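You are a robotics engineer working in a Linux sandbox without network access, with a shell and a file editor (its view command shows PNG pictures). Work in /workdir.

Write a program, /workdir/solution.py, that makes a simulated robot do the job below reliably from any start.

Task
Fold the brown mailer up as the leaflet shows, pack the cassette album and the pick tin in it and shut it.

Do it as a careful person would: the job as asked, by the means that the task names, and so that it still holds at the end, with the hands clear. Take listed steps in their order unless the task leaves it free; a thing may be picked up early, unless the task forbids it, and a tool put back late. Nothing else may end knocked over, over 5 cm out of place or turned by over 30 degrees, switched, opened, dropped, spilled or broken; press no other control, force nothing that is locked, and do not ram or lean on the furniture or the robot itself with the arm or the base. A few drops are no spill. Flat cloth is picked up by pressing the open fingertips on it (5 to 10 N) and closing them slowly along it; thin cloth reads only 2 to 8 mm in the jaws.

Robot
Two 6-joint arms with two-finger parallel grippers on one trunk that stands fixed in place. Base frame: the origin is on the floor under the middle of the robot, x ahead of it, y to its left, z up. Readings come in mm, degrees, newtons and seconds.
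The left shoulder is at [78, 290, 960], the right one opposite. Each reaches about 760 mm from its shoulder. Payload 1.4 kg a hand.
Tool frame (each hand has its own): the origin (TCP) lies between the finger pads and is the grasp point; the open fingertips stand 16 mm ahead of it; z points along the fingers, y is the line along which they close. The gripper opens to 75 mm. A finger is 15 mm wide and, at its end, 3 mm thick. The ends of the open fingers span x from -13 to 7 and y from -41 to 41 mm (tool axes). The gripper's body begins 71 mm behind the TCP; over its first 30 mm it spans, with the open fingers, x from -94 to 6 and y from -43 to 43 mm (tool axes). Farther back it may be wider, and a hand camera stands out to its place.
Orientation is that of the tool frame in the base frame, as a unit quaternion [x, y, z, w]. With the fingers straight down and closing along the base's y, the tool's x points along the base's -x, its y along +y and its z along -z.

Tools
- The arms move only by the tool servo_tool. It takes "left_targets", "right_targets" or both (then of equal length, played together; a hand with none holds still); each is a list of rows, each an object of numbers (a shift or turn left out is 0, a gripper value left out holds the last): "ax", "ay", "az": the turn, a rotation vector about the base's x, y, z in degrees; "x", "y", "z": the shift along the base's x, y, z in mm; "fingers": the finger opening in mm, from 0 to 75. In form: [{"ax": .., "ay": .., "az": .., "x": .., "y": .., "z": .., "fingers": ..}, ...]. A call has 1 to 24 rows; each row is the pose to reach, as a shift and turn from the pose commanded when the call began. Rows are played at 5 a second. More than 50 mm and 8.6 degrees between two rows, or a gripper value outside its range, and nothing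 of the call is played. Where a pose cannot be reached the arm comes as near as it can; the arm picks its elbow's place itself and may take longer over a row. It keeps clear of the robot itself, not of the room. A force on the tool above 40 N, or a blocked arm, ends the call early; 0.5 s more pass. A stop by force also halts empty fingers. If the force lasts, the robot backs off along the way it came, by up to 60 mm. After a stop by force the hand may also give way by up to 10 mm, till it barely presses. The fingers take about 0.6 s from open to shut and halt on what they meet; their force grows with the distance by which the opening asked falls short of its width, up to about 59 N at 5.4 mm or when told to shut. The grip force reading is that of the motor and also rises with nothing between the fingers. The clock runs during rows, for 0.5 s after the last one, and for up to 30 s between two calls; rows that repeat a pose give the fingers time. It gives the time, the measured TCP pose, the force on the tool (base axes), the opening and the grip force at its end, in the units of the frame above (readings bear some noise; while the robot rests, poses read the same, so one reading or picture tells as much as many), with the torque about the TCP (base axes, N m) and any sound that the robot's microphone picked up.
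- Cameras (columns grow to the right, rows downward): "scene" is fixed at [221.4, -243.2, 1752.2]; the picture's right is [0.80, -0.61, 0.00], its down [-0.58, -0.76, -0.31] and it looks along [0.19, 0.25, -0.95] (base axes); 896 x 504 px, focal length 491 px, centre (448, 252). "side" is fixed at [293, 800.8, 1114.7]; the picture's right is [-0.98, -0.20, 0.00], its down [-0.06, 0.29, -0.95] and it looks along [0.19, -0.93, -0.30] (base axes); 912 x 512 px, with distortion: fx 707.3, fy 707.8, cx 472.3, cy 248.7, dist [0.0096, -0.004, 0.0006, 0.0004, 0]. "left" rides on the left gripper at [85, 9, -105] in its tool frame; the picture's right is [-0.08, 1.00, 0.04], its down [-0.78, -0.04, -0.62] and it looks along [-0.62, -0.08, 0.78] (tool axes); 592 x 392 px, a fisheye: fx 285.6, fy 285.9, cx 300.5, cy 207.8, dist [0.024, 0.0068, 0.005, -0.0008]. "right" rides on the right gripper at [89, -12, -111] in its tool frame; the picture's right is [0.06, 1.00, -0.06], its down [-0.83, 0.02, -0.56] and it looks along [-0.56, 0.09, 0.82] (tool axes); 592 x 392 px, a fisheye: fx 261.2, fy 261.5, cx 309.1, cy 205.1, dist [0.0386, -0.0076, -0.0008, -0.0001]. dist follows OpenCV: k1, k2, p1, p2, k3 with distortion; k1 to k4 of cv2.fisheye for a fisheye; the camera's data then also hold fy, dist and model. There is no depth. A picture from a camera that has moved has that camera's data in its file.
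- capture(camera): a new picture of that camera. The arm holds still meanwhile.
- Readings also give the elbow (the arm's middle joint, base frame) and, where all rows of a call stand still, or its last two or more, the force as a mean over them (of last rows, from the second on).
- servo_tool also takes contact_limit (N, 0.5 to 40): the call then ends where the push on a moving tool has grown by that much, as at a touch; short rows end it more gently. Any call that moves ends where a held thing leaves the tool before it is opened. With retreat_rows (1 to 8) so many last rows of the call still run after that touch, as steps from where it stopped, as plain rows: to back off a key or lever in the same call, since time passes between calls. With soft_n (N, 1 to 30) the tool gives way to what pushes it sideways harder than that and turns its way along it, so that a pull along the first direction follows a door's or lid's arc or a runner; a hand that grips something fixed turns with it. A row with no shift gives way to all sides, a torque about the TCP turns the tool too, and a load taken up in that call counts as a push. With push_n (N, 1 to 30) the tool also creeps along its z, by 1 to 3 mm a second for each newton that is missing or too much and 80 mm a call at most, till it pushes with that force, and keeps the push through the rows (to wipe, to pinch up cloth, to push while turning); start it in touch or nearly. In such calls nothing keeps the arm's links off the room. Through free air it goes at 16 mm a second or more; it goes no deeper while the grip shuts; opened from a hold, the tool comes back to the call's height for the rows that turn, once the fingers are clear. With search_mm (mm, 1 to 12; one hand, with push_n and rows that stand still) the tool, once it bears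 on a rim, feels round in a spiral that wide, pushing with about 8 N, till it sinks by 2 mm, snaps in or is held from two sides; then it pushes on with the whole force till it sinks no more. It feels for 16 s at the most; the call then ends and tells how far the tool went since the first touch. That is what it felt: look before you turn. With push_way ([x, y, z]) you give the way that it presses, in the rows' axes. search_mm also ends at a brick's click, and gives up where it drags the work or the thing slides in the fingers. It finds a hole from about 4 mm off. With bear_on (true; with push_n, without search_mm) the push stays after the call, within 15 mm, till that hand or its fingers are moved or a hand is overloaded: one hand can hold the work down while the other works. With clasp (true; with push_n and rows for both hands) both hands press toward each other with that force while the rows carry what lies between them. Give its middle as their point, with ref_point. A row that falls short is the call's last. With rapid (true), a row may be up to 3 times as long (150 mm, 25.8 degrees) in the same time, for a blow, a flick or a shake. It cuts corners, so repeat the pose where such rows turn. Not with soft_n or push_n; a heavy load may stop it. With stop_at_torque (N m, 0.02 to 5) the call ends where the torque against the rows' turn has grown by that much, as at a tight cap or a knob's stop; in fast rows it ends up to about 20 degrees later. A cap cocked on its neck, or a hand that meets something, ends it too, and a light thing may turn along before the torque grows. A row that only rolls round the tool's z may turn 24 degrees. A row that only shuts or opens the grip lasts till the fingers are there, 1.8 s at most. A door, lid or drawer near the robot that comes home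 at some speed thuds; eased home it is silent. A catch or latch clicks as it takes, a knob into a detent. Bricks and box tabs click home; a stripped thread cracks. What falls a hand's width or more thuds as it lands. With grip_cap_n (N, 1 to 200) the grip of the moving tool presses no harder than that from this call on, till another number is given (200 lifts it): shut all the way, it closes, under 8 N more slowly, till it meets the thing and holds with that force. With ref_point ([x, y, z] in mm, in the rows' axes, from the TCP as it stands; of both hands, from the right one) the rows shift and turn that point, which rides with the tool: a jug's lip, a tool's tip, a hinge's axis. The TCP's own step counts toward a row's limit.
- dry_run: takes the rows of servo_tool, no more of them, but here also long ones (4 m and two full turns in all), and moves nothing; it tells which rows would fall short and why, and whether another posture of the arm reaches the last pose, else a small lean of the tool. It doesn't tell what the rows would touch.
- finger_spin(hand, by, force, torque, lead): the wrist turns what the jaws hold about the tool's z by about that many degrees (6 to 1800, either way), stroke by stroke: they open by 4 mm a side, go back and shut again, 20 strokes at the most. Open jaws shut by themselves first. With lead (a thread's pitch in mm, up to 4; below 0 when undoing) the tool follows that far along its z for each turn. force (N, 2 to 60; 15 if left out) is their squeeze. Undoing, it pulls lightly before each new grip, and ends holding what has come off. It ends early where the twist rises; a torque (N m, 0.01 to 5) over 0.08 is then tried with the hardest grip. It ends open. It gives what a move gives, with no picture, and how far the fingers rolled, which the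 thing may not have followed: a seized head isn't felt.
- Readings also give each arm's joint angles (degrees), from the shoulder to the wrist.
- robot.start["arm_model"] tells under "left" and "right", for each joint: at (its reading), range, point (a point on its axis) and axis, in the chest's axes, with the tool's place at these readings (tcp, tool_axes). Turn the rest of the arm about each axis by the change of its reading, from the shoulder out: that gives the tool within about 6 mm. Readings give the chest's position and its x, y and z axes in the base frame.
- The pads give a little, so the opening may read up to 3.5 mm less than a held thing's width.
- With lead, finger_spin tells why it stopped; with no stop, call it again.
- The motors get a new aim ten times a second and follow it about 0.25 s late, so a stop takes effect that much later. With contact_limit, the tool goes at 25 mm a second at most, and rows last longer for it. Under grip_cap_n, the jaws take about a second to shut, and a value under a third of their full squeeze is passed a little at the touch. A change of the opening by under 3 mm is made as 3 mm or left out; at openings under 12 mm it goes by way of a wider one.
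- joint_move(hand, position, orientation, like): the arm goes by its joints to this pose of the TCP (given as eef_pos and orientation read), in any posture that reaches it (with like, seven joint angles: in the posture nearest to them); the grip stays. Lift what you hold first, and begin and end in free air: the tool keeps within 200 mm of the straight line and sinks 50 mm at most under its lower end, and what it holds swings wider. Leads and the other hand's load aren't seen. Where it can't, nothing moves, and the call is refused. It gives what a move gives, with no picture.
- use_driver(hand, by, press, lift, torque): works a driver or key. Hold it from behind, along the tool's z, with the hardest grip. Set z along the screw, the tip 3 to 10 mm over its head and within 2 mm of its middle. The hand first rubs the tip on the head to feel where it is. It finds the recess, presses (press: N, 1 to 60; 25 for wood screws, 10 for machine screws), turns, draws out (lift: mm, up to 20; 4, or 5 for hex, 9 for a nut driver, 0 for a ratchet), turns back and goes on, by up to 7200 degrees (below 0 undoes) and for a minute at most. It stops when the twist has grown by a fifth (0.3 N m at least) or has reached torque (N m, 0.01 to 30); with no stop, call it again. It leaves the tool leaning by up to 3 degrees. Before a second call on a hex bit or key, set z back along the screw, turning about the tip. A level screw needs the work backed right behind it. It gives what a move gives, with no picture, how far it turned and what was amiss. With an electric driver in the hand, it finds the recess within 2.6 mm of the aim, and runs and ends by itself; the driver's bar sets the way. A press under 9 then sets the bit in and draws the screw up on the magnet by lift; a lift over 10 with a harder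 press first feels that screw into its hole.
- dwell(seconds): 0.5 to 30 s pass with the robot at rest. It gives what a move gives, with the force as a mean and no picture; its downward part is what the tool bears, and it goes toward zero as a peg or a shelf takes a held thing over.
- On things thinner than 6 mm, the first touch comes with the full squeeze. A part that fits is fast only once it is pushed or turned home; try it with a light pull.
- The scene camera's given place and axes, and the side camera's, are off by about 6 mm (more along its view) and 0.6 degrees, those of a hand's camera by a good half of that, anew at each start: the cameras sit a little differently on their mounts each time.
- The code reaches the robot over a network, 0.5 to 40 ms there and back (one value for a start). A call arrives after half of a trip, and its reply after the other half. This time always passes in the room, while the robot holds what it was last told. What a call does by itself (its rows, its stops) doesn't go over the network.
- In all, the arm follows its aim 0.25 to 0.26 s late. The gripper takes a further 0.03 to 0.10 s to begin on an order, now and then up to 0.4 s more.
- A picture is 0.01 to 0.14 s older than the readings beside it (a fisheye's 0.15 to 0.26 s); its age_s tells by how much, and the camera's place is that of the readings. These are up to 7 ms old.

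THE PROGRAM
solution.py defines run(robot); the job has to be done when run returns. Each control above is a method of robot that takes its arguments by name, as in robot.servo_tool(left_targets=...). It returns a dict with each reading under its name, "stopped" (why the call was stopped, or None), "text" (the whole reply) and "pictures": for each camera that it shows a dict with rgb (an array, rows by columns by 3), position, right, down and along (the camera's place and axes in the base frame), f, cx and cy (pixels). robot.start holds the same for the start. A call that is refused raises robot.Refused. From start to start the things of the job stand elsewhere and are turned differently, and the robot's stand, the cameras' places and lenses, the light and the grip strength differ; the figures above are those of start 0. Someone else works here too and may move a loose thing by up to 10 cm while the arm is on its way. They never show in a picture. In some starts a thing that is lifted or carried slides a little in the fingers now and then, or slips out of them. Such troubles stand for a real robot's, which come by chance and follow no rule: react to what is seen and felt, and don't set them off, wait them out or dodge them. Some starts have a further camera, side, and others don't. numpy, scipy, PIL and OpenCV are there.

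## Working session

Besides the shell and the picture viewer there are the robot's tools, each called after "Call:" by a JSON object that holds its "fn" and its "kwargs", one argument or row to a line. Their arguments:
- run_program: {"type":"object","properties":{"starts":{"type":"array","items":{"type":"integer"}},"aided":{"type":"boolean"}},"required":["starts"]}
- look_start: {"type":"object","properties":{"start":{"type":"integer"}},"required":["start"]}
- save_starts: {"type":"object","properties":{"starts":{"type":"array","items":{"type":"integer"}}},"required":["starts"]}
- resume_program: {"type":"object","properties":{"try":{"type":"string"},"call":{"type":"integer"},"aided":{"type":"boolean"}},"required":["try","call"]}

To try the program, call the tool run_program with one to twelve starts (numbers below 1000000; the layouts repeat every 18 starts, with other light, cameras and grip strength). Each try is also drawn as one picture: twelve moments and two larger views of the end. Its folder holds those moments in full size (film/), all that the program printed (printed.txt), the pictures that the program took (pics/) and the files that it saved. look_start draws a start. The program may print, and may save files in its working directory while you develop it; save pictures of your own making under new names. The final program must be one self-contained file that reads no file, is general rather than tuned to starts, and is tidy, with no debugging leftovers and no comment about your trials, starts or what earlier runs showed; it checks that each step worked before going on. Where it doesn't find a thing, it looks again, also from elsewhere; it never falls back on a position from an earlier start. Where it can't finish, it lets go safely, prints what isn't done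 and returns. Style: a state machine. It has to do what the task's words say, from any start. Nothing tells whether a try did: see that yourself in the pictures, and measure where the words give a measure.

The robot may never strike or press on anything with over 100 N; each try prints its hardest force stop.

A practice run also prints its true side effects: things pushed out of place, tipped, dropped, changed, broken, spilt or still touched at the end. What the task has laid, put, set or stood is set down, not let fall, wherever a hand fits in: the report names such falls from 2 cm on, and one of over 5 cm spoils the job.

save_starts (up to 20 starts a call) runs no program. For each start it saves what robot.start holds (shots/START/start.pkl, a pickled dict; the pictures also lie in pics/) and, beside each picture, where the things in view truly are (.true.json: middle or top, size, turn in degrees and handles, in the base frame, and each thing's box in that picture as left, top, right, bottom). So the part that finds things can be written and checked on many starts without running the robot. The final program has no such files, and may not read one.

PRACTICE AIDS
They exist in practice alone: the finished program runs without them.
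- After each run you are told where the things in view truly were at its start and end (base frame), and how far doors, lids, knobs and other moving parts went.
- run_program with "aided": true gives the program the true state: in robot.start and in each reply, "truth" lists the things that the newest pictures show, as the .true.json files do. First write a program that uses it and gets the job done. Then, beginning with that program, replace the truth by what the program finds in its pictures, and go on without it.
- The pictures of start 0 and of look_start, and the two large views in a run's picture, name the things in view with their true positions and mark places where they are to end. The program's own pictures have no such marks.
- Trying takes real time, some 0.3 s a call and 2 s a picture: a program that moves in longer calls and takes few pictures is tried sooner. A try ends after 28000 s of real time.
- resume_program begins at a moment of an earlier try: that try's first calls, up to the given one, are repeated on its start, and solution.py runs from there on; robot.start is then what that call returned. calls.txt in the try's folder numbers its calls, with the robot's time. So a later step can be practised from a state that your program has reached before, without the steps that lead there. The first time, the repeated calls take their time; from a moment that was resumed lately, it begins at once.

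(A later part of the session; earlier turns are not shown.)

Call:
{"fn": "run_program", "kwargs": {
  "starts": [84,85,86,87,88,89,90,91,92,93,94,95],
  "aided": false
}}

```text
start 84: the program ran to its end; ended at 869 s after 392 calls; force stops 0; side effects: none; picture: runs/119_start84/film.png
truly, at the start (base frame, mm): brown mailer middle [365.0, -18.0, 747.0], turned -63.0 degrees; cassette album middle [418.0, 287.0, 783.0], turned -118.0 degrees; brown mailer inside top [368.0, -16.0, 748.0], turned -63.0 degrees; pick tin middle [489.0, -366.0, 753.0], turned -22.0 degrees; brown mailer right front ear middle [338.0, -163.0, 747.0], turned to -0.0 degrees (shut 90.0, open 0.0); brown mailer front wall middle [284.0, -59.0, 747.0], turned to 0.0 degrees (shut 90.0, open 0.0); brown mailer left wall top middle [293.0, 124.0, 747.0], turned to 0.0 degrees (shut 90.0, open 0.0); brown mailer left outer wall middle [308.0, 94.0, 747.0], turned to -0.0 degrees (shut 90.0, open 0.0); brown mailer left inner wall middle [278.0, 154.0, 747.0], turned to 0.0 degrees (shut 90.0, open 0.0); brown mailer right outer wall middle [421.0, -129.0, 747.0], turned to -0.0 degrees (shut 90.0, open 0.0); brown mailer left back ear middle [391.0, 127.0, 747.0], turned to 0.0 degrees (shut 90.0, open 0.0); brown mailer right wall top middle [436.0, -159.0, 747.0], turned to 0.0 degrees (shut 90.0, open 0.0); brown mailer left front ear middle [232.0, 46.0, 747.0], turned to -0.0 degrees (shut 90.0, open 0.0); brown mailer right inner wall middle [451.0, -189.0, 747.0], turned to 0.0 degrees (shut 90.0, open 0.0); brown mailer back wall middle [446.0, 23.0, 747.0], turned to -0.0 degrees (shut 90.0, open 0.0); brown mailer left lid wing middle [479.0, 158.0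, 747.0], turned to 0.0 degrees (shut 90.0, open 0.0)
truly, at the end (base frame, mm): brown mailer middle [414.0, 1.0, 747.0], turned -94.0 degrees; cassette album middle [431.0, 0.0, 757.0], turned 89.0 degrees; brown mailer inside top [418.0, 1.0, 748.0], turned -94.0 degrees; pick tin middle [426.0, 2.0, 773.0], turned -4.0 degrees; brown mailer left wall top middle [420.0, 91.0, 809.0], turned to 80.4 degrees (shut 90.0, open 0.0); brown mailer left front ear middle [386.0, 94.0, 776.0], turned to 89.5 degrees (shut 90.0, open 0.0); brown mailer right wall top middle [408.0, -90.0, 809.0], turned to 81.0 degrees (shut 90.0, open 0.0); brown mailer right front ear middle [374.0, -87.0, 776.0], turned to 89.5 degrees (shut 90.0, open 0.0); brown mailer left outer wall middle [420.0, 95.0, 778.0], turned to 89.6 degrees (shut 90.0, open 0.0); brown mailer right outer wall middle [407.0, -93.0, 778.0], turned to 89.6 degrees (shut 90.0, open 0.0); brown mailer left inner wall middle [419.0, 88.0, 779.0], turned to 98.8 degrees (shut 90.0, open 0.0); brown mailer right inner wall middle [408.0, -86.0, 779.0], turned to 98.2 degrees (shut 90.0, open 0.0); snare drum second tension screw middle [581.0, 540.0, 709.0], turned to -0.0 degrees (shut 0.0, open 360.0); brown mailer left lid wing middle [419.0, 84.0, 783.0], turned to 89.0 degrees (shut 90.0, open 0.0); brown mailer right lid wing middle [408.0, -82.0, 783.0], turned to 89.2 degrees (shut 90.0, open 0.0); brown mailer right back ear middle [440.0, -92.0, 775.0], turned to 89.5 degrees (shut 90.0, open 0.0)
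truly, parts that move: brown mailer right front ear turns from 90 (shut) to 0 (open) degrees: -0 at the start, -29 to 153.7 on the way, 89.5 at the end; brown mailer front wall turns from 90 (shut) to 0 (open) degrees: 0 at the start, 0 to 147.3 on the way, 89.2 at the end; brown mailer left wall top turns from 90 (shut) to 0 (open) degrees: 0 at the start, 0 to 101.4 on the way, 80.4 at the end; brown mailer left outer wall turns from 90 (shut) to 0 (open) degrees: -0 at the start, -0.1 to 90.4 on the way, 89.6 at the end; brown mailer left inner wall turns from 90 (shut) to 0 (open) degrees: 0 at the start, -3.1 to 107.4 on the way, 98.8 at the end; brown mailer right outer wall turns from 90 (shut) to 0 (open) degrees: -0 at the start, -0 to 90.4 on the way, 89.6 at the end; brown mailer left back ear turns from 90 (shut) to 0 (open) degrees: 0 at the start, -6.8 to 151.7 on the way, 89.5 at the end; brown mailer right wall top turns from 90 (shut) to 0 (open) degrees: 0 at the start, 0 to 106.4 on the way, 81 at the end
The mailer is folded, packed and shut.

start 85: the program ran to its end; ended at 969 s after 422 calls; force stops 0; side effects: none; picture: runs/119_start85/film.png
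truly, at the start (base frame, mm): brown mailer middle [437.0, 77.0, 744.0], turned -89.0 degrees; cassette album middle [494.0, 377.0, 777.0], turned -79.0 degrees; brown mailer inside top [441.0, 77.0, 745.0], turned -89.0 degrees; pick tin middle [520.0, -260.0, 751.0], turned 12.0 degrees; brown mailer left inner wall middle [432.0, 271.0, 744.0], turned to 0.0 degrees (shut 90.0, open 0.0); brown mailer left front ear middle [351.0, 199.0, 744.0], turned to -0.0 degrees (shut 90.0, open 0.0); brown mailer left wall top middle [433.0, 240.0, 744.0], turned to 0.0 degrees (shut 90.0, open 0.0); brown mailer right inner wall middle [442.0, -117.0, 744.0], turned to 0.0 degrees (shut 90.0, open 0.0); brown mailer left outer wall middle [434.0, 208.0, 744.0], turned to -0.0 degrees (shut 90.0, open 0.0)
truly, at the end (base frame, mm): brown mailer middle [409.0, 15.0, 744.0], turned -89.0 degrees; cassette album middle [420.0, 18.0, 754.0], turned -89.0 degrees; brown mailer inside top [412.0, 15.0, 745.0], turned -89.0 degrees; pick tin middle [413.0, 12.0, 771.0], turned 2.0 degrees; brown mailer left wall top middle [407.0, 115.0, 801.0], turned to 80.0 degrees (shut 90.0, open 0.0); brown mailer left front ear middle [375.0, 114.0, 771.0], turned to 89.5 degrees (shut 90.0, open 0.0); brown mailer left outer wall middle [406.0, 118.0, 772.0], turned to 89.6 degrees (shut 90.0, open 0.0); brown mailer left inner wall middle [407.0, 111.0, 774.0], turned to 99.2 degrees (shut 90.0, open 0.0); brown mailer left lid wing middle [407.0, 107.0, 778.0], turned to 88.9 degrees (shut 90.0, open 0.0); brown mailer right wall top middle [411.0, -84.0, 801.0], turned to 80.0 degrees (shut 90.0, open 0.0); brown mailer left back ear middle [437.0, 115.0, 770.0], turned to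 89.5 degrees (shut 90.0, open 0.0); brown mailer right front ear middle [379.0, -85.0, 771.0], turned to 89.5 degrees (shut 90.0, open 0.0); brown mailer right outer wall middle [411.0, -88.0, 772.0], turned to 89.6 degrees (shut 90.0, open 0.0); brown mailer right inner wall middle [410.0, -81.0, 774.0], turned to 99.1 degrees (shut 90.0, open 0.0); brown mailer right lid wing middle [411.0, -77.0, 778.0], turned to 88.9 degrees (shut 90.0, open 0.0); brown mailer right back ear middle [441.0, -84.0, 770.0], turned to 89.5 degrees (shut 90.0, open 0.0)
truly, parts that move: brown mailer left inner wall turns from 90 (shut) to 0 (open) degrees: 0 at the start, -3.2 to 109.9 on the way, 99.2 at the end; brown mailer left front ear turns from 90 (shut) to 0 (open) degrees: -0 at the start, -27.9 to 156.2 on the way, 89.5 at the end; brown mailer left wall top turns from 90 (shut) to 0 (open) degrees: 0 at the start, 0 to 99.5 on the way, 80 at the end; brown mailer right inner wall turns from 90 (shut) to 0 (open) degrees: 0 at the start, -4.1 to 109.2 on the way, 99.1 at the end; brown mailer left outer wall turns from 90 (shut) to 0 (open) degrees: -0 at the start, -0.1 to 90.5 on the way, 89.6 at the end; brown mailer left back ear turns from 90 (shut) to 0 (open) degrees: 0 at the start, -6.8 to 149.8 on the way, 89.5 at the end; brown mailer front wall turns from 90 (shut) to 0 (open) degrees: 0 at the start, 0 to 146.8 on the way, 89.3 at the end; brown mailer right wall top turns from 90 (shut) to 0 (open) degrees: 0 at the start, 0 to 105.2 on the way, 80 at the end
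The mailer is folded, packed and shut.

start 86: the program ran to its end; ended at 838 s after 383 calls; force stops 0; side effects: none; picture: runs/119_start86/film.png
truly, at the start (base frame, mm): brown mailer middle [300.0, -60.0, 748.0], turned -86.0 degrees; cassette album middle [384.0, 245.0, 783.0], turned -103.0 degrees; brown mailer inside top [304.0, -60.0, 749.0], turned -86.0 degrees; pick tin middle [343.0, -424.0, 754.0], turned 67.0 degrees; brown mailer left outer wall middle [292.0, 73.0, 748.0], turned to -0.0 degrees (shut 90.0, open 0.0); brown mailer left front ear middle [205.0, 60.0, 748.0], turned to -0.0 degrees (shut 90.0, open 0.0); brown mailer left wall top middle [290.0, 105.0, 748.0], turned to 0.0 degrees (shut 90.0, open 0.0); brown mailer left inner wall middle [288.0, 138.0, 748.0], turned to 0.0 degrees (shut 90.0, open 0.0); brown mailer left back ear middle [380.0, 72.0, 748.0], turned to 0.0 degrees (shut 90.0, open 0.0); brown mailer right wall top middle [311.0, -225.0, 748.0], turned to 0.0 degrees (shut 90.0, open 0.0); brown mailer front wall middle [212.0, -65.0, 748.0], turned to 0.0 degrees (shut 90.0, open 0.0); brown mailer right back ear middle [396.0, -180.0, 748.0], turned to 0.0 degrees (shut 90.0, open 0.0); brown mailer right inner wall middle [313.0, -257.0, 748.0], turned to 0.0 degrees (shut 90.0, open 0.0); brown mailer right outer wall middle [309.0, -192.0, 748.0], turned to -0.0 degrees (shut 90.0, open 0.0); brown mailer back wall middle [389.0, -54.0, 748.0], turned to -0.0 degrees (shut 90.0, open 0.0); brown mailer right lid wing middle [485.0, -162.0, 748.0], turned to 0.0 degrees (shut 90.0, open 0.0)
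truly, at the end (base frame, mm): brown mailer middle [397.0, -13.0, 748.0], turned -92.0 degrees; cassette album middle [414.0, -14.0, 758.0], turned 85.0 degrees; brown mailer inside top [401.0, -13.0, 749.0], turned -92.0 degrees; pick tin middle [402.0, -8.0, 773.0], turned 178.0 degrees; brown mailer right wall top middle [394.0, -113.0, 807.0], turned to 80.1 degrees (shut 90.0, open 0.0); brown mailer right front ear middle [361.0, -112.0, 776.0], turned to 89.5 degrees (shut 90.0, open 0.0); brown mailer right outer wall middle [394.0, -116.0, 777.0], turned to 89.6 degrees (shut 90.0, open 0.0); brown mailer right inner wall middle [394.0, -109.0, 779.0], turned to 99.1 degrees (shut 90.0, open 0.0); brown mailer right lid wing middle [395.0, -105.0, 783.0], turned to 89.7 degrees (shut 90.0, open 0.0); brown mailer left wall top middle [400.0, 87.0, 807.0], turned to 80.0 degrees (shut 90.0, open 0.0); brown mailer right back ear middle [427.0, -114.0, 775.0], turned to 89.5 degrees (shut 90.0, open 0.0); brown mailer left front ear middle [366.0, 88.0, 776.0], turned to 89.5 degrees (shut 90.0, open 0.0); brown mailer left outer wall middle [400.0, 90.0, 777.0], turned to 89.6 degrees (shut 90.0, open 0.0); snare drum second tension screw middle [588.0, 481.0, 710.0], turned to -0.0 degrees (shut 0.0, open 360.0); brown mailer left inner wall middle [400.0, 83.0, 779.0], turned to 99.2 degrees (shut 90.0, open 0.0); brown mailer left lid wing middle [400.0, 79.0, 783.0], turned to 89.0 degrees (shut 90.0, open 0.0)
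truly, parts that move: brown mailer left outer wall turns from 90 (shut) to 0 (open) degrees: -0 at the start, -0.1 to 90.5 on the way, 89.6 at the end; brown mailer left front ear turns from 90 (shut) to 0 (open) degrees: -0 at the start, -34.3 to 157.4 on the way, 89.5 at the end; brown mailer left wall top turns from 90 (shut) to 0 (open) degrees: 0 at the start, 0 to 103.6 on the way, 80 at the end; brown mailer left inner wall turns from 90 (shut) to 0 (open) degrees: 0 at the start, -3.4 to 109.8 on the way, 99.2 at the end; brown mailer left back ear turns from 90 (shut) to 0 (open) degrees: 0 at the start, -2 to 153.1 on the way, 89.5 at the end; brown mailer right wall top turns from 90 (shut) to 0 (open) degrees: 0 at the start, -0.1 to 102.1 on the way, 80.1 at the end; brown mailer front wall turns from 90 (shut) to 0 (open) degrees: 0 at the start, 0 to 148.5 on the way, 89.1 at the end; brown mailer right back ear turns from 90 (shut) to 0 (open) degrees: 0 at the start, -15.3 to 156.5 on the way, 89.5 at the end
The mailer is folded, packed and shut.

start 87: the program ran to its end; ended at 872 s after 398 calls; force stops 0; side effects: none; picture: runs/119_start87/film.png
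truly, at the start (base frame, mm): brown mailer middle [395.0, 54.0, 732.0], turned -86.0 degrees; cassette album middle [452.0, 348.0, 763.0], turned -77.0 degrees; brown mailer inside top [399.0, 54.0, 733.0], turned -86.0 degrees; pick tin middle [528.0, -348.0, 738.0], turned -162.0 degrees; brown mailer right front ear middle [317.0, -72.0, 732.0], turned to -0.0 degrees (shut 90.0, open 0.0); brown mailer right wall top middle [408.0, -104.0, 732.0], turned to 0.0 degrees (shut 90.0, open 0.0); brown mailer right inner wall middle [410.0, -137.0, 732.0], turned to 0.0 degrees (shut 90.0, open 0.0); brown mailer right outer wall middle [405.0, -72.0, 732.0], turned to -0.0 degrees (shut 90.0, open 0.0); brown mailer left front ear middle [299.0, 166.0, 732.0], turned to -0.0 degrees (shut 90.0, open 0.0); brown mailer front wall middle [307.0, 47.0, 732.0], turned to 0.0 degrees (shut 90.0, open 0.0); brown mailer left outer wall middle [385.0, 179.0, 732.0], turned to -0.0 degrees (shut 90.0, open 0.0); brown mailer left wall top middle [383.0, 212.0, 732.0], turned to 0.0 degrees (shut 90.0, open 0.0); brown mailer left inner wall middle [380.0, 244.0, 732.0], turned to 0.0 degrees (shut 90.0, open 0.0); brown mailer right back ear middle [492.0, -58.0, 732.0], turned to 0.0 degrees (shut 90.0, open 0.0); brown mailer left back ear middle [473.0, 179.0, 732.0], turned to 0.0 degrees (shut 90.0, open 0.0); brown mailer back wall middle [484.0, 61.0, 732.0], turned to -0.0 degrees (shut 90.0, open 0.0)
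truly, at the end (base frame, mm): brown mailer middle [407.0, 8.0, 732.0], turned -92.0 degrees; cassette album middle [429.0, 4.0, 741.0], turned -92.0 degrees; brown mailer inside top [411.0, 8.0, 733.0], turned -92.0 degrees; pick tin middle [424.0, 6.0, 757.0], turned 178.0 degrees; brown mailer left wall top middle [411.0, 101.0, 792.0], turned to 80.3 degrees (shut 90.0, open 0.0); brown mailer left front ear middle [377.0, 102.0, 761.0], turned to 89.5 degrees (shut 90.0, open 0.0); brown mailer left outer wall middle [411.0, 104.0, 762.0], turned to 89.6 degrees (shut 90.0, open 0.0); brown mailer left inner wall middle [411.0, 97.0, 763.0], turned to 98.9 degrees (shut 90.0, open 0.0); brown mailer left lid wing middle [411.0, 93.0, 767.0], turned to 89.0 degrees (shut 90.0, open 0.0); brown mailer right wall top middle [404.0, -85.0, 792.0], turned to 80.2 degrees (shut 90.0, open 0.0); brown mailer right front ear middle [370.0, -84.0, 761.0], turned to 89.5 degrees (shut 90.0, open 0.0); brown mailer left back ear middle [443.0, 100.0, 760.0], turned to 89.5 degrees (shut 90.0, open 0.0); brown mailer right outer wall middle [404.0, -88.0, 762.0], turned to 89.6 degrees (shut 90.0, open 0.0); brown mailer right inner wall middle [404.0, -81.0, 763.0], turned to 99.0 degrees (shut 90.0, open 0.0); brown mailer right lid wing middle [404.0, -77.0, 767.0], turned to 89.0 degrees (shut 90.0, open 0.0); brown mailer right back ear middle [436.0, -86.0, 760.0], turned to 89.5 degrees (shut 90.0, open 0.0)
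truly, parts that move: brown mailer right front ear turns from 90 (shut) to 0 (open) degrees: -0 at the start, -35.6 to 156.4 on the way, 89.5 at the end; brown mailer right wall top turns from 90 (shut) to 0 (open) degrees: 0 at the start, 0 to 105.6 on the way, 80.2 at the end; brown mailer right inner wall turns from 90 (shut) to 0 (open) degrees: 0 at the start, -3.7 to 109.3 on the way, 99 at the end; brown mailer right outer wall turns from 90 (shut) to 0 (open) degrees: -0 at the start, -0 to 90.5 on the way, 89.6 at the end; brown mailer left front ear turns from 90 (shut) to 0 (open) degrees: -0 at the start, -35.6 to 156.6 on the way, 89.5 at the end; brown mailer front wall turns from 90 (shut) to 0 (open) degrees: 0 at the start, 0 to 148.8 on the way, 89.2 at the end; brown mailer left outer wall turns from 90 (shut) to 0 (open) degrees: -0 at the start, -0 to 90.4 on the way, 89.6 at the end; brown mailer left wall top turns from 90 (shut) to 0 (open) degrees: 0 at the start, 0 to 99.9 on the way, 80.3 at the end
The mailer is folded, packed and shut.

start 88: the program ran to its end; ended at 996 s after 401 calls; force stops 0; side effects: none; picture: runs/119_start88/film.png
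truly, at the start (base frame, mm): brown mailer middle [332.0, -42.0, 735.0], turned -94.0 degrees; cassette album middle [445.0, 255.0, 771.0], turned -90.0 degrees; brown mailer inside top [336.0, -42.0, 737.0], turned -94.0 degrees; pick tin middle [329.0, -445.0, 742.0], turned 75.0 degrees; brown mailer right wall top middle [320.0, -203.0, 735.0], turned to 0.0 degrees (shut 90.0, open 0.0); brown mailer right outer wall middle [323.0, -170.0, 735.0], turned to 0.0 degrees (shut 90.0, open 0.0); brown mailer right inner wall middle [318.0, -235.0, 735.0], turned to 0.0 degrees (shut 90.0, open 0.0); brown mailer right back ear middle [413.0, -171.0, 735.0], turned to 0.0 degrees (shut 90.0, open 0.0); brown mailer right front ear middle [233.0, -158.0, 735.0], turned to -0.0 degrees (shut 90.0, open 0.0); brown mailer left front ear middle [250.0, 86.0, 735.0], turned to -0.0 degrees (shut 90.0, open 0.0); brown mailer right lid wing middle [506.0, -164.0, 735.0], turned to 0.0 degrees (shut 90.0, open 0.0); brown mailer back wall middle [423.0, -49.0, 735.0], turned to -0.0 degrees (shut 90.0, open 0.0); brown mailer left outer wall middle [341.0, 86.0, 735.0], turned to 0.0 degrees (shut 90.0, open 0.0); brown mailer left wall top middle [343.0, 119.0, 735.0], turned to 0.0 degrees (shut 90.0, open 0.0); brown mailer left inner wall middle [345.0, 151.0, 735.0], turned to 0.0 degrees (shut 90.0, open 0.0); brown mailer front wall middle [241.0, -36.0, 735.0], turned to 0.0 degrees (shut 90.0, open 0.0)
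truly, at the end (base frame, mm): brown mailer middle [429.0, -4.0, 735.0], turned -90.0 degrees; cassette album middle [447.0, -3.0, 746.0], turned -88.0 degrees; brown mailer inside top [433.0, -4.0, 737.0], turned -90.0 degrees; pick tin middle [430.0, -6.0, 763.0], turned -180.0 degrees; brown mailer right wall top middle [430.0, -99.0, 795.0], turned to 80.6 degrees (shut 90.0, open 0.0); brown mailer right front ear middle [395.0, -99.0, 764.0], turned to 89.5 degrees (shut 90.0, open 0.0); brown mailer left wall top middle [429.0, 92.0, 795.0], turned to 79.8 degrees (shut 90.0, open 0.0); brown mailer left front ear middle [394.0, 92.0, 764.0], turned to 89.5 degrees (shut 90.0, open 0.0); brown mailer right outer wall middle [430.0, -103.0, 765.0], turned to 89.6 degrees (shut 90.0, open 0.0); brown mailer left outer wall middle [429.0, 95.0, 765.0], turned to 89.6 degrees (shut 90.0, open 0.0); brown mailer right inner wall middle [429.0, -96.0, 766.0], turned to 98.7 degrees (shut 90.0, open 0.0); brown mailer right lid wing middle [429.0, -92.0, 770.0], turned to 89.0 degrees (shut 90.0, open 0.0); brown mailer left inner wall middle [429.0, 88.0, 766.0], turned to 99.4 degrees (shut 90.0, open 0.0); brown mailer left lid wing middle [429.0, 84.0, 770.0], turned to 89.2 degrees (shut 90.0, open 0.0); brown mailer right back ear middle [463.0, -99.0, 763.0], turned to 89.6 degrees (shut 90.0, open 0.0); brown mailer left back ear middle [462.0, 92.0, 763.0], turned to 89.6 degrees (shut 90.0, open 0.0)
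truly, parts that move: brown mailer right wall top turns from 90 (shut) to 0 (open) degrees: 0 at the start, 0 to 101.5 on the way, 80.6 at the end; brown mailer right outer wall turns from 90 (shut) to 0 (open) degrees: 0 at the start, 0 to 90.6 on the way, 89.6 at the end; brown mailer right inner wall turns from 90 (shut) to 0 (open) degrees: 0 at the start, -3.2 to 109.3 on the way, 98.7 at the end; brown mailer right back ear turns from 90 (shut) to 0 (open) degrees: 0 at the start, -19.1 to 156.4 on the way, 89.6 at the end; brown mailer right front ear turns from 90 (shut) to 0 (open) degrees: -0 at the start, -26.8 to 155.7 on the way, 89.5 at the end; brown mailer left front ear turns from 90 (shut) to 0 (open) degrees: -0 at the start, -26.8 to 157.2 on the way, 89.5 at the end; brown mailer right lid wing turns from 90 (shut) to 0 (open) degrees: 0 at the start, 0 to 162.8 on the way, 89 at the end; brown mailer back wall turns from 90 (shut) to 0 (open) degrees: -0 at the start, -0 to 143.3 on the way, 91.3 at the end
The mailer is folded, packed and shut.

start 89: the program ran to its end; ended at 910 s after 390 calls; force stops 0; side effects: none; picture: runs/119_start89/film.png
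truly, at the start (base frame, mm): brown mailer middle [342.0, -113.0, 746.0], turned -89.0 degrees; cassette album middle [436.0, 190.0, 781.0], turned -86.0 degrees; brown mailer inside top [346.0, -113.0, 747.0], turned -89.0 degrees; pick tin middle [390.0, -486.0, 752.0], turned -106.0 degrees; brown mailer right inner wall middle [344.0, -305.0, 746.0], turned to 0.0 degrees (shut 90.0, open 0.0); brown mailer right wall top middle [344.0, -271.0, 746.0], turned to 0.0 degrees (shut 90.0, open 0.0); brown mailer right outer wall middle [344.0, -238.0, 746.0], turned to -0.0 degrees (shut 90.0, open 0.0); brown mailer right front ear middle [253.0, -232.0, 746.0], turned to -0.0 degrees (shut 90.0, open 0.0); brown mailer right back ear middle [434.0, -230.0, 746.0], turned to 0.0 degrees (shut 90.0, open 0.0); brown mailer front wall middle [251.0, -114.0, 746.0], turned to 0.0 degrees (shut 90.0, open 0.0); brown mailer left inner wall middle [340.0, 78.0, 746.0], turned to 0.0 degrees (shut 90.0, open 0.0); brown mailer right lid wing middle [526.0, -216.0, 746.0], turned to 0.0 degrees (shut 90.0, open 0.0); brown mailer back wall middle [434.0, -112.0, 746.0], turned to -0.0 degrees (shut 90.0, open 0.0); snare drum first tension screw middle [525.0, 606.0, 708.0], turned to -0.0 degrees (shut 0.0, open 360.0); brown mailer left wall top middle [340.0, 45.0, 746.0], turned to 0.0 degrees (shut 90.0, open 0.0); snare drum second tension screw middle [618.0, 430.0, 708.0], turned to -0.0 degrees (shut 0.0, open 360.0)
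truly, at the end (base frame, mm): brown mailer middle [405.0, -19.0, 746.0], turned -90.0 degrees; cassette album middle [419.0, -22.0, 756.0], turned -92.0 degrees; brown mailer inside top [409.0, -19.0, 747.0], turned -90.0 degrees; pick tin middle [409.0, -24.0, 772.0], turned 0.0 degrees; brown mailer right wall top middle [405.0, -110.0, 807.0], turned to 80.1 degrees (shut 90.0, open 0.0); brown mailer right front ear middle [370.0, -110.0, 775.0], turned to 89.5 degrees (shut 90.0, open 0.0); brown mailer right outer wall middle [405.0, -114.0, 776.0], turned to 89.6 degrees (shut 90.0, open 0.0); brown mailer right inner wall middle [405.0, -107.0, 778.0], turned to 99.1 degrees (shut 90.0, open 0.0); brown mailer right lid wing middle [404.0, -102.0, 782.0], turned to 89.0 degrees (shut 90.0, open 0.0); snare drum first tension screw middle [525.0, 606.0, 708.0], turned to -0.0 degrees (shut 0.0, open 360.0); brown mailer right back ear middle [438.0, -110.0, 774.0], turned to 89.6 degrees (shut 90.0, open 0.0); brown mailer left wall top middle [405.0, 71.0, 807.0], turned to 79.7 degrees (shut 90.0, open 0.0); brown mailer left front ear middle [370.0, 71.0, 775.0], turned to 89.5 degrees (shut 90.0, open 0.0); brown mailer left outer wall middle [405.0, 75.0, 776.0], turned to 89.6 degrees (shut 90.0, open 0.0); hi-hat stand top cymbal middle [242.0, 817.0, 866.0], slid to -0.0 (shut 0.0, open 28.0); brown mailer left inner wall middle [405.0, 68.0, 778.0], turned to 99.5 degrees (shut 90.0, open 0.0)
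truly, parts that move: brown mailer right inner wall turns from 90 (shut) to 0 (open) degrees: 0 at the start, -3.5 to 108.9 on the way, 99.1 at the end; brown mailer right wall top turns from 90 (shut) to 0 (open) degrees: 0 at the start, 0 to 103.7 on the way, 80.1 at the end; brown mailer right outer wall turns from 90 (shut) to 0 (open) degrees: -0 at the start, -0 to 90.4 on the way, 89.6 at the end; brown mailer right front ear turns from 90 (shut) to 0 (open) degrees: -0 at the start, -27.9 to 151.9 on the way, 89.5 at the end; brown mailer right back ear turns from 90 (shut) to 0 (open) degrees: 0 at the start, -13.5 to 151.9 on the way, 89.6 at the end; brown mailer front wall turns from 90 (shut) to 0 (open) degrees: 0 at the start, 0 to 146.6 on the way, 89.1 at the end; brown mailer left inner wall turns from 90 (shut) to 0 (open) degrees: 0 at the start, -3.4 to 108 on the way, 99.5 at the end; brown mailer right lid wing turns from 90 (shut) to 0 (open) degrees: 0 at the start, 0 to 165.9 on the way, 89 at the end
The mailer is folded, packed and shut.

start 90: the program ran to its end; ended at 929 s after 432 calls; force stops 0; side effects: none; picture: runs/119_start90/film.png
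truly, at the start (base frame, mm): brown mailer middle [386.0, 23.0, 739.0], turned -93.0 degrees; cassette album middle [509.0, 304.0, 771.0], turned -88.0 degrees; brown mailer inside top [390.0, 23.0, 740.0], turned -93.0 degrees; pick tin middle [470.0, -324.0, 746.0], turned 140.0 degrees; brown mailer left inner wall middle [396.0, 215.0, 739.0], turned to 0.0 degrees (shut 90.0, open 0.0); brown mailer right inner wall middle [377.0, -169.0, 739.0], turned to 0.0 degrees (shut 90.0, open 0.0); brown mailer left wall top middle [394.0, 183.0, 739.0], turned to 0.0 degrees (shut 90.0, open 0.0); brown mailer left front ear middle [308.0, 147.0, 739.0], turned to -0.0 degrees (shut 90.0, open 0.0); brown mailer right wall top middle [378.0, -137.0, 739.0], turned to 0.0 degrees (shut 90.0, open 0.0); brown mailer left outer wall middle [393.0, 151.0, 739.0], turned to -0.0 degrees (shut 90.0, open 0.0)
truly, at the end (base frame, mm): brown mailer middle [390.0, 2.0, 739.0], turned -85.0 degrees; cassette album middle [403.0, -8.0, 749.0], turned 92.0 degrees; brown mailer inside top [394.0, 2.0, 740.0], turned -85.0 degrees; pick tin middle [398.0, 2.0, 766.0], turned -176.0 degrees; brown mailer left wall top middle [383.0, 97.0, 798.0], turned to 79.8 degrees (shut 90.0, open 0.0); brown mailer right wall top middle [398.0, -93.0, 798.0], turned to 80.6 degrees (shut 90.0, open 0.0); brown mailer left front ear middle [351.0, 94.0, 767.0], turned to 89.5 degrees (shut 90.0, open 0.0); brown mailer left outer wall middle [382.0, 100.0, 768.0], turned to 89.6 degrees (shut 90.0, open 0.0); brown mailer right front ear middle [366.0, -96.0, 767.0], turned to 89.5 degrees (shut 90.0, open 0.0); brown mailer left inner wall middle [383.0, 93.0, 770.0], turned to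 99.4 degrees (shut 90.0, open 0.0); brown mailer left lid wing middle [383.0, 88.0, 774.0], turned to 90.0 degrees (shut 90.0, open 0.0); brown mailer right outer wall middle [398.0, -96.0, 768.0], turned to 89.6 degrees (shut 90.0, open 0.0); brown mailer left back ear middle [413.0, 99.0, 766.0], turned to 89.5 degrees (shut 90.0, open 0.0); brown mailer right inner wall middle [397.0, -89.0, 770.0], turned to 98.6 degrees (shut 90.0, open 0.0); brown mailer right lid wing middle [397.0, -85.0, 774.0], turned to 89.8 degrees (shut 90.0, open 0.0); brown mailer right back ear middle [428.0, -91.0, 766.0], turned to 89.5 degrees (shut 90.0, open 0.0)
truly, parts that move: brown mailer left inner wall turns from 90 (shut) to 0 (open) degrees: 0 at the start, -3.1 to 108.1 on the way, 99.4 at the end; brown mailer right inner wall turns from 90 (shut) to 0 (open) degrees: 0 at the start, -1.7 to 110.2 on the way, 98.6 at the end; brown mailer left wall top turns from 90 (shut) to 0 (open) degrees: 0 at the start, 0 to 100.5 on the way, 79.8 at the end; brown mailer left front ear turns from 90 (shut) to 0 (open) degrees: -0 at the start, -27.9 to 156.6 on the way, 89.5 at the end; brown mailer right wall top turns from 90 (shut) to 0 (open) degrees: 0 at the start, 0 to 103.7 on the way, 80.6 at the end; brown mailer left outer wall turns from 90 (shut) to 0 (open) degrees: -0 at the start, -0 to 90.4 on the way, 89.6 at the end; brown mailer right front ear turns from 90 (shut) to 0 (open) degrees: -0 at the start, -27.9 to 151.8 on the way, 89.5 at the end; brown mailer right outer wall turns from 90 (shut) to 0 (open) degrees: -0 at the start, -0 to 90.5 on the way, 89.6 at the end
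While trying to pack the tin: a move was stopped: stopped in row 5 (right hand): the held thing left the tool; the commanded pose is now the measured one
The mailer is folded, packed and shut.

start 91: the program ran to its end; ended at 843 s after 383 calls; force stops 0; side effects: none; picture: runs/119_start91/film.png
truly, at the start (base frame, mm): brown mailer middle [449.0, -113.0, 750.0], turned -90.0 degrees; cassette album middle [571.0, 206.0, 782.0], turned -89.0 degrees; brown mailer inside top [453.0, -113.0, 751.0], turned -90.0 degrees; pick tin middle [613.0, -450.0, 756.0], turned -142.0 degrees; brown mailer right front ear middle [363.0, -228.0, 750.0], turned to -0.0 degrees (shut 90.0, open 0.0); brown mailer front wall middle [361.0, -114.0, 750.0], turned to 0.0 degrees (shut 90.0, open 0.0); brown mailer right outer wall middle [450.0, -235.0, 750.0], turned to -0.0 degrees (shut 90.0, open 0.0); brown mailer right wall top middle [450.0, -268.0, 750.0], turned to 0.0 degrees (shut 90.0, open 0.0); brown mailer right inner wall middle [451.0, -301.0, 750.0], turned to 0.0 degrees (shut 90.0, open 0.0); brown mailer right back ear middle [537.0, -226.0, 750.0], turned to 0.0 degrees (shut 90.0, open 0.0); brown mailer left front ear middle [361.0, 0.0, 750.0], turned to -0.0 degrees (shut 90.0, open 0.0); brown mailer back wall middle [538.0, -112.0, 750.0], turned to -0.0 degrees (shut 90.0, open 0.0); brown mailer left outer wall middle [448.0, 8.0, 750.0], turned to -0.0 degrees (shut 90.0, open 0.0); brown mailer left wall top middle [448.0, 42.0, 750.0], turned to 0.0 degrees (shut 90.0, open 0.0); brown mailer right lid wing middle [627.0, -214.0, 750.0], turned to 0.0 degrees (shut 90.0, open 0.0); brown mailer left back ear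 middle [535.0, 1.0, 750.0], turned to 0.0 degrees (shut 90.0, open 0.0)
truly, at the end (base frame, mm): brown mailer middle [422.0, -30.0, 750.0], turned -90.0 degrees; cassette album middle [440.0, -23.0, 760.0], turned -90.0 degrees; brown mailer inside top [426.0, -30.0, 751.0], turned -90.0 degrees; pick tin middle [423.0, -33.0, 776.0], turned 179.0 degrees; brown mailer right wall top middle [422.0, -118.0, 810.0], turned to 80.3 degrees (shut 90.0, open 0.0); brown mailer right front ear middle [389.0, -118.0, 779.0], turned to 89.5 degrees (shut 90.0, open 0.0); brown mailer right outer wall middle [422.0, -121.0, 780.0], turned to 89.6 degrees (shut 90.0, open 0.0); brown mailer right inner wall middle [422.0, -114.0, 781.0], turned to 98.9 degrees (shut 90.0, open 0.0); brown mailer right lid wing middle [422.0, -110.0, 785.0], turned to 90.2 degrees (shut 90.0, open 0.0); brown mailer right back ear middle [453.0, -118.0, 778.0], turned to 89.5 degrees (shut 90.0, open 0.0); brown mailer left wall top middle [423.0, 58.0, 810.0], turned to 80.6 degrees (shut 90.0, open 0.0); brown mailer left front ear middle [390.0, 58.0, 779.0], turned to 89.5 degrees (shut 90.0, open 0.0); brown mailer left outer wall middle [423.0, 62.0, 780.0], turned to 89.6 degrees (shut 90.0, open 0.0); hi-hat stand top cymbal middle [382.0, 816.0, 869.0], slid to -0.0 (shut 0.0, open 28.0); brown mailer left inner wall middle [423.0, 54.0, 781.0], turned to 98.6 degrees (shut 90.0, open 0.0); brown mailer left lid wing middle [423.0, 50.0, 785.0], turned to 90.5 degrees (shut 90.0, open 0.0)
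truly, parts that move: brown mailer right front ear turns from 90 (shut) to 0 (open) degrees: -0 at the start, -31.1 to 154.6 on the way, 89.5 at the end; brown mailer front wall turns from 90 (shut) to 0 (open) degrees: 0 at the start, 0 to 147.8 on the way, 89.1 at the end; brown mailer right outer wall turns from 90 (shut) to 0 (open) degrees: -0 at the start, -0 to 90.4 on the way, 89.6 at the end; brown mailer right wall top turns from 90 (shut) to 0 (open) degrees: 0 at the start, 0 to 102.9 on the way, 80.3 at the end; brown mailer right inner wall turns from 90 (shut) to 0 (open) degrees: 0 at the start, -3.7 to 110.2 on the way, 98.9 at the end; brown mailer right back ear turns from 90 (shut) to 0 (open) degrees: 0 at the start, -18.1 to 153.8 on the way, 89.5 at the end; brown mailer left front ear turns from 90 (shut) to 0 (open) degrees: -0 at the start, -31.1 to 155.9 on the way, 89.5 at the end; brown mailer back wall turns from 90 (shut) to 0 (open) degrees: -0 at the start, -0 to 142.9 on the way, 91.3 at the end
The mailer is folded, packed and shut.

start 92: the program ran to its end; ended at 857 s after 390 calls; force stops 0; side effects: none; picture: runs/119_start92/film.png
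truly, at the start (base frame, mm): brown mailer middle [336.0, 31.0, 732.0], turned -83.0 degrees; cassette album middle [438.0, 333.0, 764.0], turned -77.0 degrees; brown mailer inside top [340.0, 31.0, 733.0], turned -83.0 degrees; pick tin middle [485.0, -270.0, 738.0], turned -80.0 degrees; brown mailer left inner wall middle [312.0, 216.0, 732.0], turned to 0.0 degrees (shut 90.0, open 0.0); brown mailer left wall top middle [316.0, 185.0, 732.0], turned to 0.0 degrees (shut 90.0, open 0.0); brown mailer right inner wall middle [360.0, -154.0, 732.0], turned to 0.0 degrees (shut 90.0, open 0.0); brown mailer right wall top middle [356.0, -123.0, 732.0], turned to 0.0 degrees (shut 90.0, open 0.0); brown mailer left outer wall middle [320.0, 155.0, 732.0], turned to -0.0 degrees (shut 90.0, open 0.0); brown mailer left front ear middle [236.0, 139.0, 732.0], turned to -0.0 degrees (shut 90.0, open 0.0); brown mailer right front ear middle [267.0, -99.0, 732.0], turned to -0.0 degrees (shut 90.0, open 0.0)
truly, at the end (base frame, mm): brown mailer middle [405.0, -1.0, 732.0], turned -86.0 degrees; cassette album middle [424.0, 0.0, 742.0], turned -85.0 degrees; brown mailer inside top [409.0, 0.0, 733.0], turned -86.0 degrees; pick tin middle [407.0, -2.0, 758.0], turned 4.0 degrees; brown mailer right wall top middle [413.0, -94.0, 788.0], turned to 79.9 degrees (shut 90.0, open 0.0); brown mailer left wall top middle [398.0, 93.0, 788.0], turned to 79.7 degrees (shut 90.0, open 0.0); brown mailer right front ear middle [379.0, -97.0, 759.0], turned to 89.5 degrees (shut 90.0, open 0.0); brown mailer left front ear middle [365.0, 90.0, 759.0], turned to 89.5 degrees (shut 90.0, open 0.0); brown mailer left outer wall middle [398.0, 96.0, 760.0], turned to 89.6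 degrees (shut 90.0, open 0.0); brown mailer right outer wall middle [413.0, -98.0, 760.0], turned to 89.6 degrees (shut 90.0, open 0.0); brown mailer right inner wall middle [412.0, -91.0, 761.0], turned to 99.2 degrees (shut 90.0, open 0.0); brown mailer left inner wall middle [398.0, 89.0, 761.0], turned to 99.4 degrees (shut 90.0, open 0.0); brown mailer right lid wing middle [412.0, -87.0, 765.0], turned to 88.9 degrees (shut 90.0, open 0.0); brown mailer left lid wing middle [399.0, 85.0, 765.0], turned to 88.9 degrees (shut 90.0, open 0.0); brown mailer left back ear middle [430.0, 95.0, 758.0], turned to 89.5 degrees (shut 90.0, open 0.0); brown mailer right back ear middle [445.0, -92.0, 758.0], turned to 89.5 degrees (shut 90.0, open 0.0)
truly, parts that move: brown mailer left inner wall turns from 90 (shut) to 0 (open) degrees: 0 at the start, -3.4 to 108.3 on the way, 99.4 at the end; brown mailer left wall top turns from 90 (shut) to 0 (open) degrees: 0 at the start, 0 to 102.2 on the way, 79.7 at the end; brown mailer right inner wall turns from 90 (shut) to 0 (open) degrees: 0 at the start, -3.7 to 109.9 on the way, 99.2 at the end; brown mailer right wall top turns from 90 (shut) to 0 (open) degrees: 0 at the start, 0 to 102.8 on the way, 79.9 at the end; brown mailer left outer wall turns from 90 (shut) to 0 (open) degrees: -0 at the start, -0 to 90.6 on the way, 89.6 at the end; brown mailer left front ear turns from 90 (shut) to 0 (open) degrees: -0 at the start, -27.9 to 159.6 on the way, 89.5 at the end; brown mailer right front ear turns from 90 (shut) to 0 (open) degrees: -0 at the start, -27.9 to 152.8 on the way, 89.5 at the end; brown mailer left back ear turns from 90 (shut) to 0 (open) degrees: 0 at the start, -0.7 to 152.3 on the way, 89.5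 at the end
The mailer is folded, packed and shut.

start 93: the program ran to its end; ended at 871 s after 404 calls; force stops 0; side effects: none; picture: runs/119_start93/film.png
truly, at the start (base frame, mm): brown mailer middle [350.0, 1.0, 741.0], turned -86.0 degrees; cassette album middle [410.0, 318.0, 773.0], turned -92.0 degrees; brown mailer inside top [353.0, 1.0, 742.0], turned -86.0 degrees; pick tin middle [463.0, -319.0, 747.0], turned 129.0 degrees; brown mailer left outer wall middle [342.0, 130.0, 741.0], turned to -0.0 degrees (shut 90.0, open 0.0); brown mailer left front ear middle [260.0, 118.0, 741.0], turned to -0.0 degrees (shut 90.0, open 0.0); brown mailer left wall top middle [340.0, 161.0, 741.0], turned to 0.0 degrees (shut 90.0, open 0.0); brown mailer left inner wall middle [338.0, 191.0, 741.0], turned to 0.0 degrees (shut 90.0, open 0.0); brown mailer left back ear middle [424.0, 128.0, 741.0], turned to 0.0 degrees (shut 90.0, open 0.0); brown mailer front wall middle [267.0, -4.0, 741.0], turned to 0.0 degrees (shut 90.0, open 0.0); brown mailer right front ear middle [275.0, -126.0, 741.0], turned to -0.0 degrees (shut 90.0, open 0.0); brown mailer right outer wall middle [358.0, -127.0, 741.0], turned to -0.0 degrees (shut 90.0, open 0.0); brown mailer right wall top middle [360.0, -158.0, 741.0], turned to 0.0 degrees (shut 90.0, open 0.0); brown mailer back wall middle [433.0, 6.0, 741.0], turned to -0.0 degrees (shut 90.0, open 0.0); brown mailer right inner wall middle [362.0, -189.0, 741.0], turned to 0.0 degrees (shut 90.0, open 0.0); brown mailer right back ear middle [440.0, -115.0, 741.0], turned to 0.0 degrees (shut 90.0, open 0.0)
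truly, at the end (base frame, mm): brown mailer middle [393.0, 3.0, 741.0], turned -90.0 degrees; cassette album middle [404.0, 0.0, 751.0], turned -85.0 degrees; brown mailer inside top [397.0, 3.0, 742.0], turned -90.0 degrees; pick tin middle [400.0, 2.0, 768.0], turned 180.0 degrees; brown mailer left wall top middle [393.0, 100.0, 797.0], turned to 79.7 degrees (shut 90.0, open 0.0); brown mailer right wall top middle [393.0, -95.0, 797.0], turned to 80.2 degrees (shut 90.0, open 0.0); brown mailer left front ear middle [362.0, 100.0, 767.0], turned to 89.5 degrees (shut 90.0, open 0.0); brown mailer right front ear middle [362.0, -95.0, 767.0], turned to 89.5 degrees (shut 90.0, open 0.0); brown mailer left outer wall middle [393.0, 104.0, 769.0], turned to 89.6 degrees (shut 90.0, open 0.0); brown mailer right outer wall middle [393.0, -98.0, 769.0], turned to 89.6 degrees (shut 90.0, open 0.0); brown mailer left inner wall middle [393.0, 97.0, 770.0], turned to 99.4 degrees (shut 90.0, open 0.0); brown mailer right inner wall middle [393.0, -91.0, 770.0], turned to 98.9 degrees (shut 90.0, open 0.0); brown mailer left lid wing middle [394.0, 92.0, 774.0], turned to 88.9 degrees (shut 90.0, open 0.0); brown mailer right lid wing middle [393.0, -87.0, 774.0], turned to 88.9 degrees (shut 90.0, open 0.0); brown mailer left back ear middle [424.0, 100.0, 767.0], turned to 89.5 degrees (shut 90.0, open 0.0); brown mailer right back ear middle [423.0, -95.0, 767.0], turned to 89.5 degrees (shut 90.0, open 0.0)
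truly, parts that move: brown mailer left outer wall turns from 90 (shut) to 0 (open) degrees: -0 at the start, -0 to 90.5 on the way, 89.6 at the end; brown mailer left front ear turns from 90 (shut) to 0 (open) degrees: -0 at the start, -25.5 to 155.9 on the way, 89.5 at the end; brown mailer left wall top turns from 90 (shut) to 0 (open) degrees: 0 at the start, 0 to 101.1 on the way, 79.7 at the end; brown mailer left inner wall turns from 90 (shut) to 0 (open) degrees: 0 at the start, -3.1 to 110.6 on the way, 99.4 at the end; brown mailer left back ear turns from 90 (shut) to 0 (open) degrees: 0 at the start, -3.8 to 150.7 on the way, 89.5 at the end; brown mailer front wall turns from 90 (shut) to 0 (open) degrees: 0 at the start, 0 to 145.5 on the way, 89.3 at the end; brown mailer right front ear turns from 90 (shut) to 0 (open) degrees: -0 at the start, -25.5 to 153.1 on the way, 89.5 at the end; brown mailer right outer wall turns from 90 (shut) to 0 (open) degrees: -0 at the start, -0 to 90.6 on the way, 89.6 at the end
The mailer is folded, packed and shut.

start 94: the program ran to its end; ended at 852 s after 388 calls; force stops 0; side effects: none; picture: runs/119_start94/film.png
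truly, at the start (base frame, mm): brown mailer middle [359.0, -17.0, 748.0], turned -107.0 degrees; cassette album middle [485.0, 283.0, 784.0], turned -102.0 degrees; brown mailer inside top [363.0, -18.0, 750.0], turned -107.0 degrees; pick tin middle [513.0, -402.0, 755.0], turned 149.0 degrees; brown mailer left front ear middle [313.0, 127.0, 748.0], turned to -0.0 degrees (shut 90.0, open 0.0); brown mailer right wall top middle [310.0, -175.0, 748.0], turned to 0.0 degrees (shut 90.0, open 0.0); brown mailer right outer wall middle [320.0, -143.0, 748.0], turned to -0.0 degrees (shut 90.0, open 0.0); brown mailer right inner wall middle [300.0, -206.0, 748.0], turned to 0.0 degrees (shut 90.0, open 0.0); brown mailer right back ear middle [404.0, -161.0, 748.0], turned to 0.0 degrees (shut 90.0, open 0.0); brown mailer left outer wall middle [398.0, 110.0, 748.0], turned to -0.0 degrees (shut 90.0, open 0.0); brown mailer left wall top middle [408.0, 142.0, 748.0], turned to 0.0 degrees (shut 90.0, open 0.0); brown mailer front wall middle [276.0, 9.0, 748.0], turned to 0.0 degrees (shut 90.0, open 0.0); brown mailer left inner wall middle [418.0, 173.0, 748.0], turned to 0.0 degrees (shut 90.0, open 0.0); brown mailer right front ear middle [240.0, -110.0, 748.0], turned to -0.0 degrees (shut 90.0, open 0.0); brown mailer right lid wing middle [492.0, -176.0, 748.0], turned to 0.0 degrees (shut 90.0, open 0.0); brown mailer left back ear middle [478.0, 76.0, 748.0], turned to 0.0 degrees (shut 90.0, open 0.0)
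truly, at the end (base frame, mm): brown mailer middle [405.0, -1.0, 748.0], turned -92.0 degrees; cassette album middle [419.0, -5.0, 758.0], turned -90.0 degrees; brown mailer inside top [409.0, -1.0, 750.0], turned -92.0 degrees; pick tin middle [405.0, 4.0, 774.0], turned 179.0 degrees; brown mailer right wall top middle [402.0, -100.0, 809.0], turned to 80.3 degrees (shut 90.0, open 0.0); brown mailer left wall top middle [408.0, 98.0, 809.0], turned to 79.7 degrees (shut 90.0, open 0.0); brown mailer right front ear middle [370.0, -99.0, 777.0], turned to 89.5 degrees (shut 90.0, open 0.0); brown mailer left front ear middle [375.0, 99.0, 777.0], turned to 89.5 degrees (shut 90.0, open 0.0); brown mailer right outer wall middle [402.0, -103.0, 778.0], turned to 89.6 degrees (shut 90.0, open 0.0); brown mailer left outer wall middle [408.0, 101.0, 778.0], turned to 89.6 degrees (shut 90.0, open 0.0); brown mailer right inner wall middle [403.0, -96.0, 780.0], turned to 98.9 degrees (shut 90.0, open 0.0); brown mailer right lid wing middle [403.0, -91.0, 784.0], turned to 90.7 degrees (shut 90.0, open 0.0); brown mailer left inner wall middle [408.0, 94.0, 780.0], turned to 99.5 degrees (shut 90.0, open 0.0); brown mailer left lid wing middle [408.0, 90.0, 784.0], turned to 89.8 degrees (shut 90.0, open 0.0); brown mailer right back ear middle [434.0, -100.0, 776.0], turned to 89.5 degrees (shut 90.0, open 0.0); brown mailer left back ear middle [439.0, 97.0, 776.0], turned to 89.5 degrees (shut 90.0, open 0.0)
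truly, parts that move: brown mailer left front ear turns from 90 (shut) to 0 (open) degrees: -0 at the start, -29 to 161.6 on the way, 89.5 at the end; brown mailer right wall top turns from 90 (shut) to 0 (open) degrees: 0 at the start, 0 to 104.4 on the way, 80.3 at the end; brown mailer right outer wall turns from 90 (shut) to 0 (open) degrees: -0 at the start, -0 to 90.4 on the way, 89.6 at the end; brown mailer right inner wall turns from 90 (shut) to 0 (open) degrees: 0 at the start, -3.3 to 110 on the way, 98.9 at the end; brown mailer right back ear turns from 90 (shut) to 0 (open) degrees: 0 at the start, -16.5 to 152.5 on the way, 89.5 at the end; brown mailer left outer wall turns from 90 (shut) to 0 (open) degrees: -0 at the start, -0 to 90.4 on the way, 89.6 at the end; brown mailer left wall top turns from 90 (shut) to 0 (open) degrees: 0 at the start, 0 to 103.1 on the way, 79.7 at the end; brown mailer front wall turns from 90 (shut) to 0 (open) degrees: 0 at the start, 0 to 147.4 on the way, 89.1 at the end
The mailer is folded, packed and shut.

start 95: the program ran to its end; ended at 888 s after 407 calls; force stops 0; side effects: none; picture: runs/119_start95/film.png
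truly, at the start (base frame, mm): brown mailer middle [297.0, -27.0, 747.0], turned -103.0 degrees; cassette album middle [426.0, 261.0, 780.0], turned -85.0 degrees; brown mailer inside top [301.0, -28.0, 749.0], turned -103.0 degrees; pick tin middle [357.0, -467.0, 754.0], turned -48.0 degrees; brown mailer right back ear middle [358.0, -166.0, 747.0], turned to 0.0 degrees (shut 90.0, open 0.0); brown mailer right inner wall middle [256.0, -207.0, 747.0], turned to 0.0 degrees (shut 90.0, open 0.0); brown mailer right wall top middle [263.0, -178.0, 747.0], turned to 0.0 degrees (shut 90.0, open 0.0); brown mailer right outer wall middle [269.0, -148.0, 747.0], turned to 0.0 degrees (shut 90.0, open 0.0); brown mailer right lid wing middle [452.0, -170.0, 747.0], turned to 0.0 degrees (shut 90.0, open 0.0); brown mailer right front ear middle [182.0, -126.0, 747.0], turned to -0.0 degrees (shut 90.0, open 0.0); brown mailer back wall middle [386.0, -47.0, 747.0], turned to -0.0 degrees (shut 90.0, open 0.0); brown mailer lid middle [474.0, -66.0, 747.0], turned to -0.0 degrees (shut 90.0, open 0.0); brown mailer front wall middle [207.0, -7.0, 747.0], turned to 0.0 degrees (shut 90.0, open 0.0); brown mailer tuck flap middle [558.0, -85.0, 747.0], turned to -0.0 degrees (shut 90.0, open 0.0); brown mailer left inner wall middle [337.0, 154.0, 747.0], turned to 0.0 degrees (shut 90.0, open 0.0); brown mailer left wall top middle [330.0, 125.0, 747.0], turned to 0.0 degrees (shut 90.0, open 0.0)
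truly, at the end (base frame, mm): brown mailer middle [429.0, 8.0, 747.0], turned -91.0 degrees; cassette album middle [447.0, 3.0, 758.0], turned 87.0 degrees; brown mailer inside top [434.0, 7.0, 749.0], turned -91.0 degrees; pick tin middle [444.0, 11.0, 775.0], turned -1.0 degrees; brown mailer left front ear middle [395.0, 103.0, 773.0], turned to 89.6 degrees (shut 90.0, open 0.0); brown mailer left wall top middle [432.0, 102.0, 802.0], turned to 79.8 degrees (shut 90.0, open 0.0); brown mailer right wall top middle [427.0, -87.0, 802.0], turned to 79.6 degrees (shut 90.0, open 0.0); brown mailer left outer wall middle [432.0, 105.0, 774.0], turned to 89.6 degrees (shut 90.0, open 0.0); brown mailer right outer wall middle [427.0, -90.0, 774.0], turned to 89.6 degrees (shut 90.0, open 0.0); brown mailer left inner wall middle [431.0, 98.0, 776.0], turned to 99.3 degrees (shut 90.0, open 0.0); brown mailer left lid wing middle [431.0, 94.0, 779.0], turned to 88.9 degrees (shut 90.0, open 0.0); brown mailer right inner wall middle [427.0, -83.0, 776.0], turned to 99.6 degrees (shut 90.0, open 0.0); brown mailer right lid wing middle [427.0, -79.0, 779.0], turned to 88.9 degrees (shut 90.0, open 0.0); brown mailer left back ear middle [467.0, 101.0, 772.0], turned to 89.6 degrees (shut 90.0, open 0.0); brown mailer right back ear middle [462.0, -88.0, 772.0], turned to 89.6 degrees (shut 90.0, open 0.0); snare drum second tension screw middle [632.0, 470.0, 709.0], turned to -0.0 degrees (shut 0.0, open 360.0)
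truly, parts that move: brown mailer right back ear turns from 90 (shut) to 0 (open) degrees: 0 at the start, -16.8 to 153.2 on the way, 89.6 at the end; brown mailer right inner wall turns from 90 (shut) to 0 (open) degrees: 0 at the start, -3.3 to 110.3 on the way, 99.6 at the end; brown mailer right wall top turns from 90 (shut) to 0 (open) degrees: 0 at the start, 0 to 102.1 on the way, 79.6 at the end; brown mailer right outer wall turns from 90 (shut) to 0 (open) degrees: 0 at the start, 0 to 91.3 on the way, 89.6 at the end; brown mailer right lid wing turns from 90 (shut) to 0 (open) degrees: 0 at the start, -2.2 to 160.3 on the way, 88.9 at the end; brown mailer right front ear turns from 90 (shut) to 0 (open) degrees: -0 at the start, -26.5 to 152.6 on the way, 89.6 at the end; brown mailer back wall turns from 90 (shut) to 0 (open) degrees: -0 at the start, -0 to 142.3 on the way, 91.4 at the end; brown mailer lid turns from 90 (shut) to 0 (open) degrees: -0 at the start, -28.5 to 90.7 on the way, 90.7 at the end
The mailer is folded, packed and shut.
```

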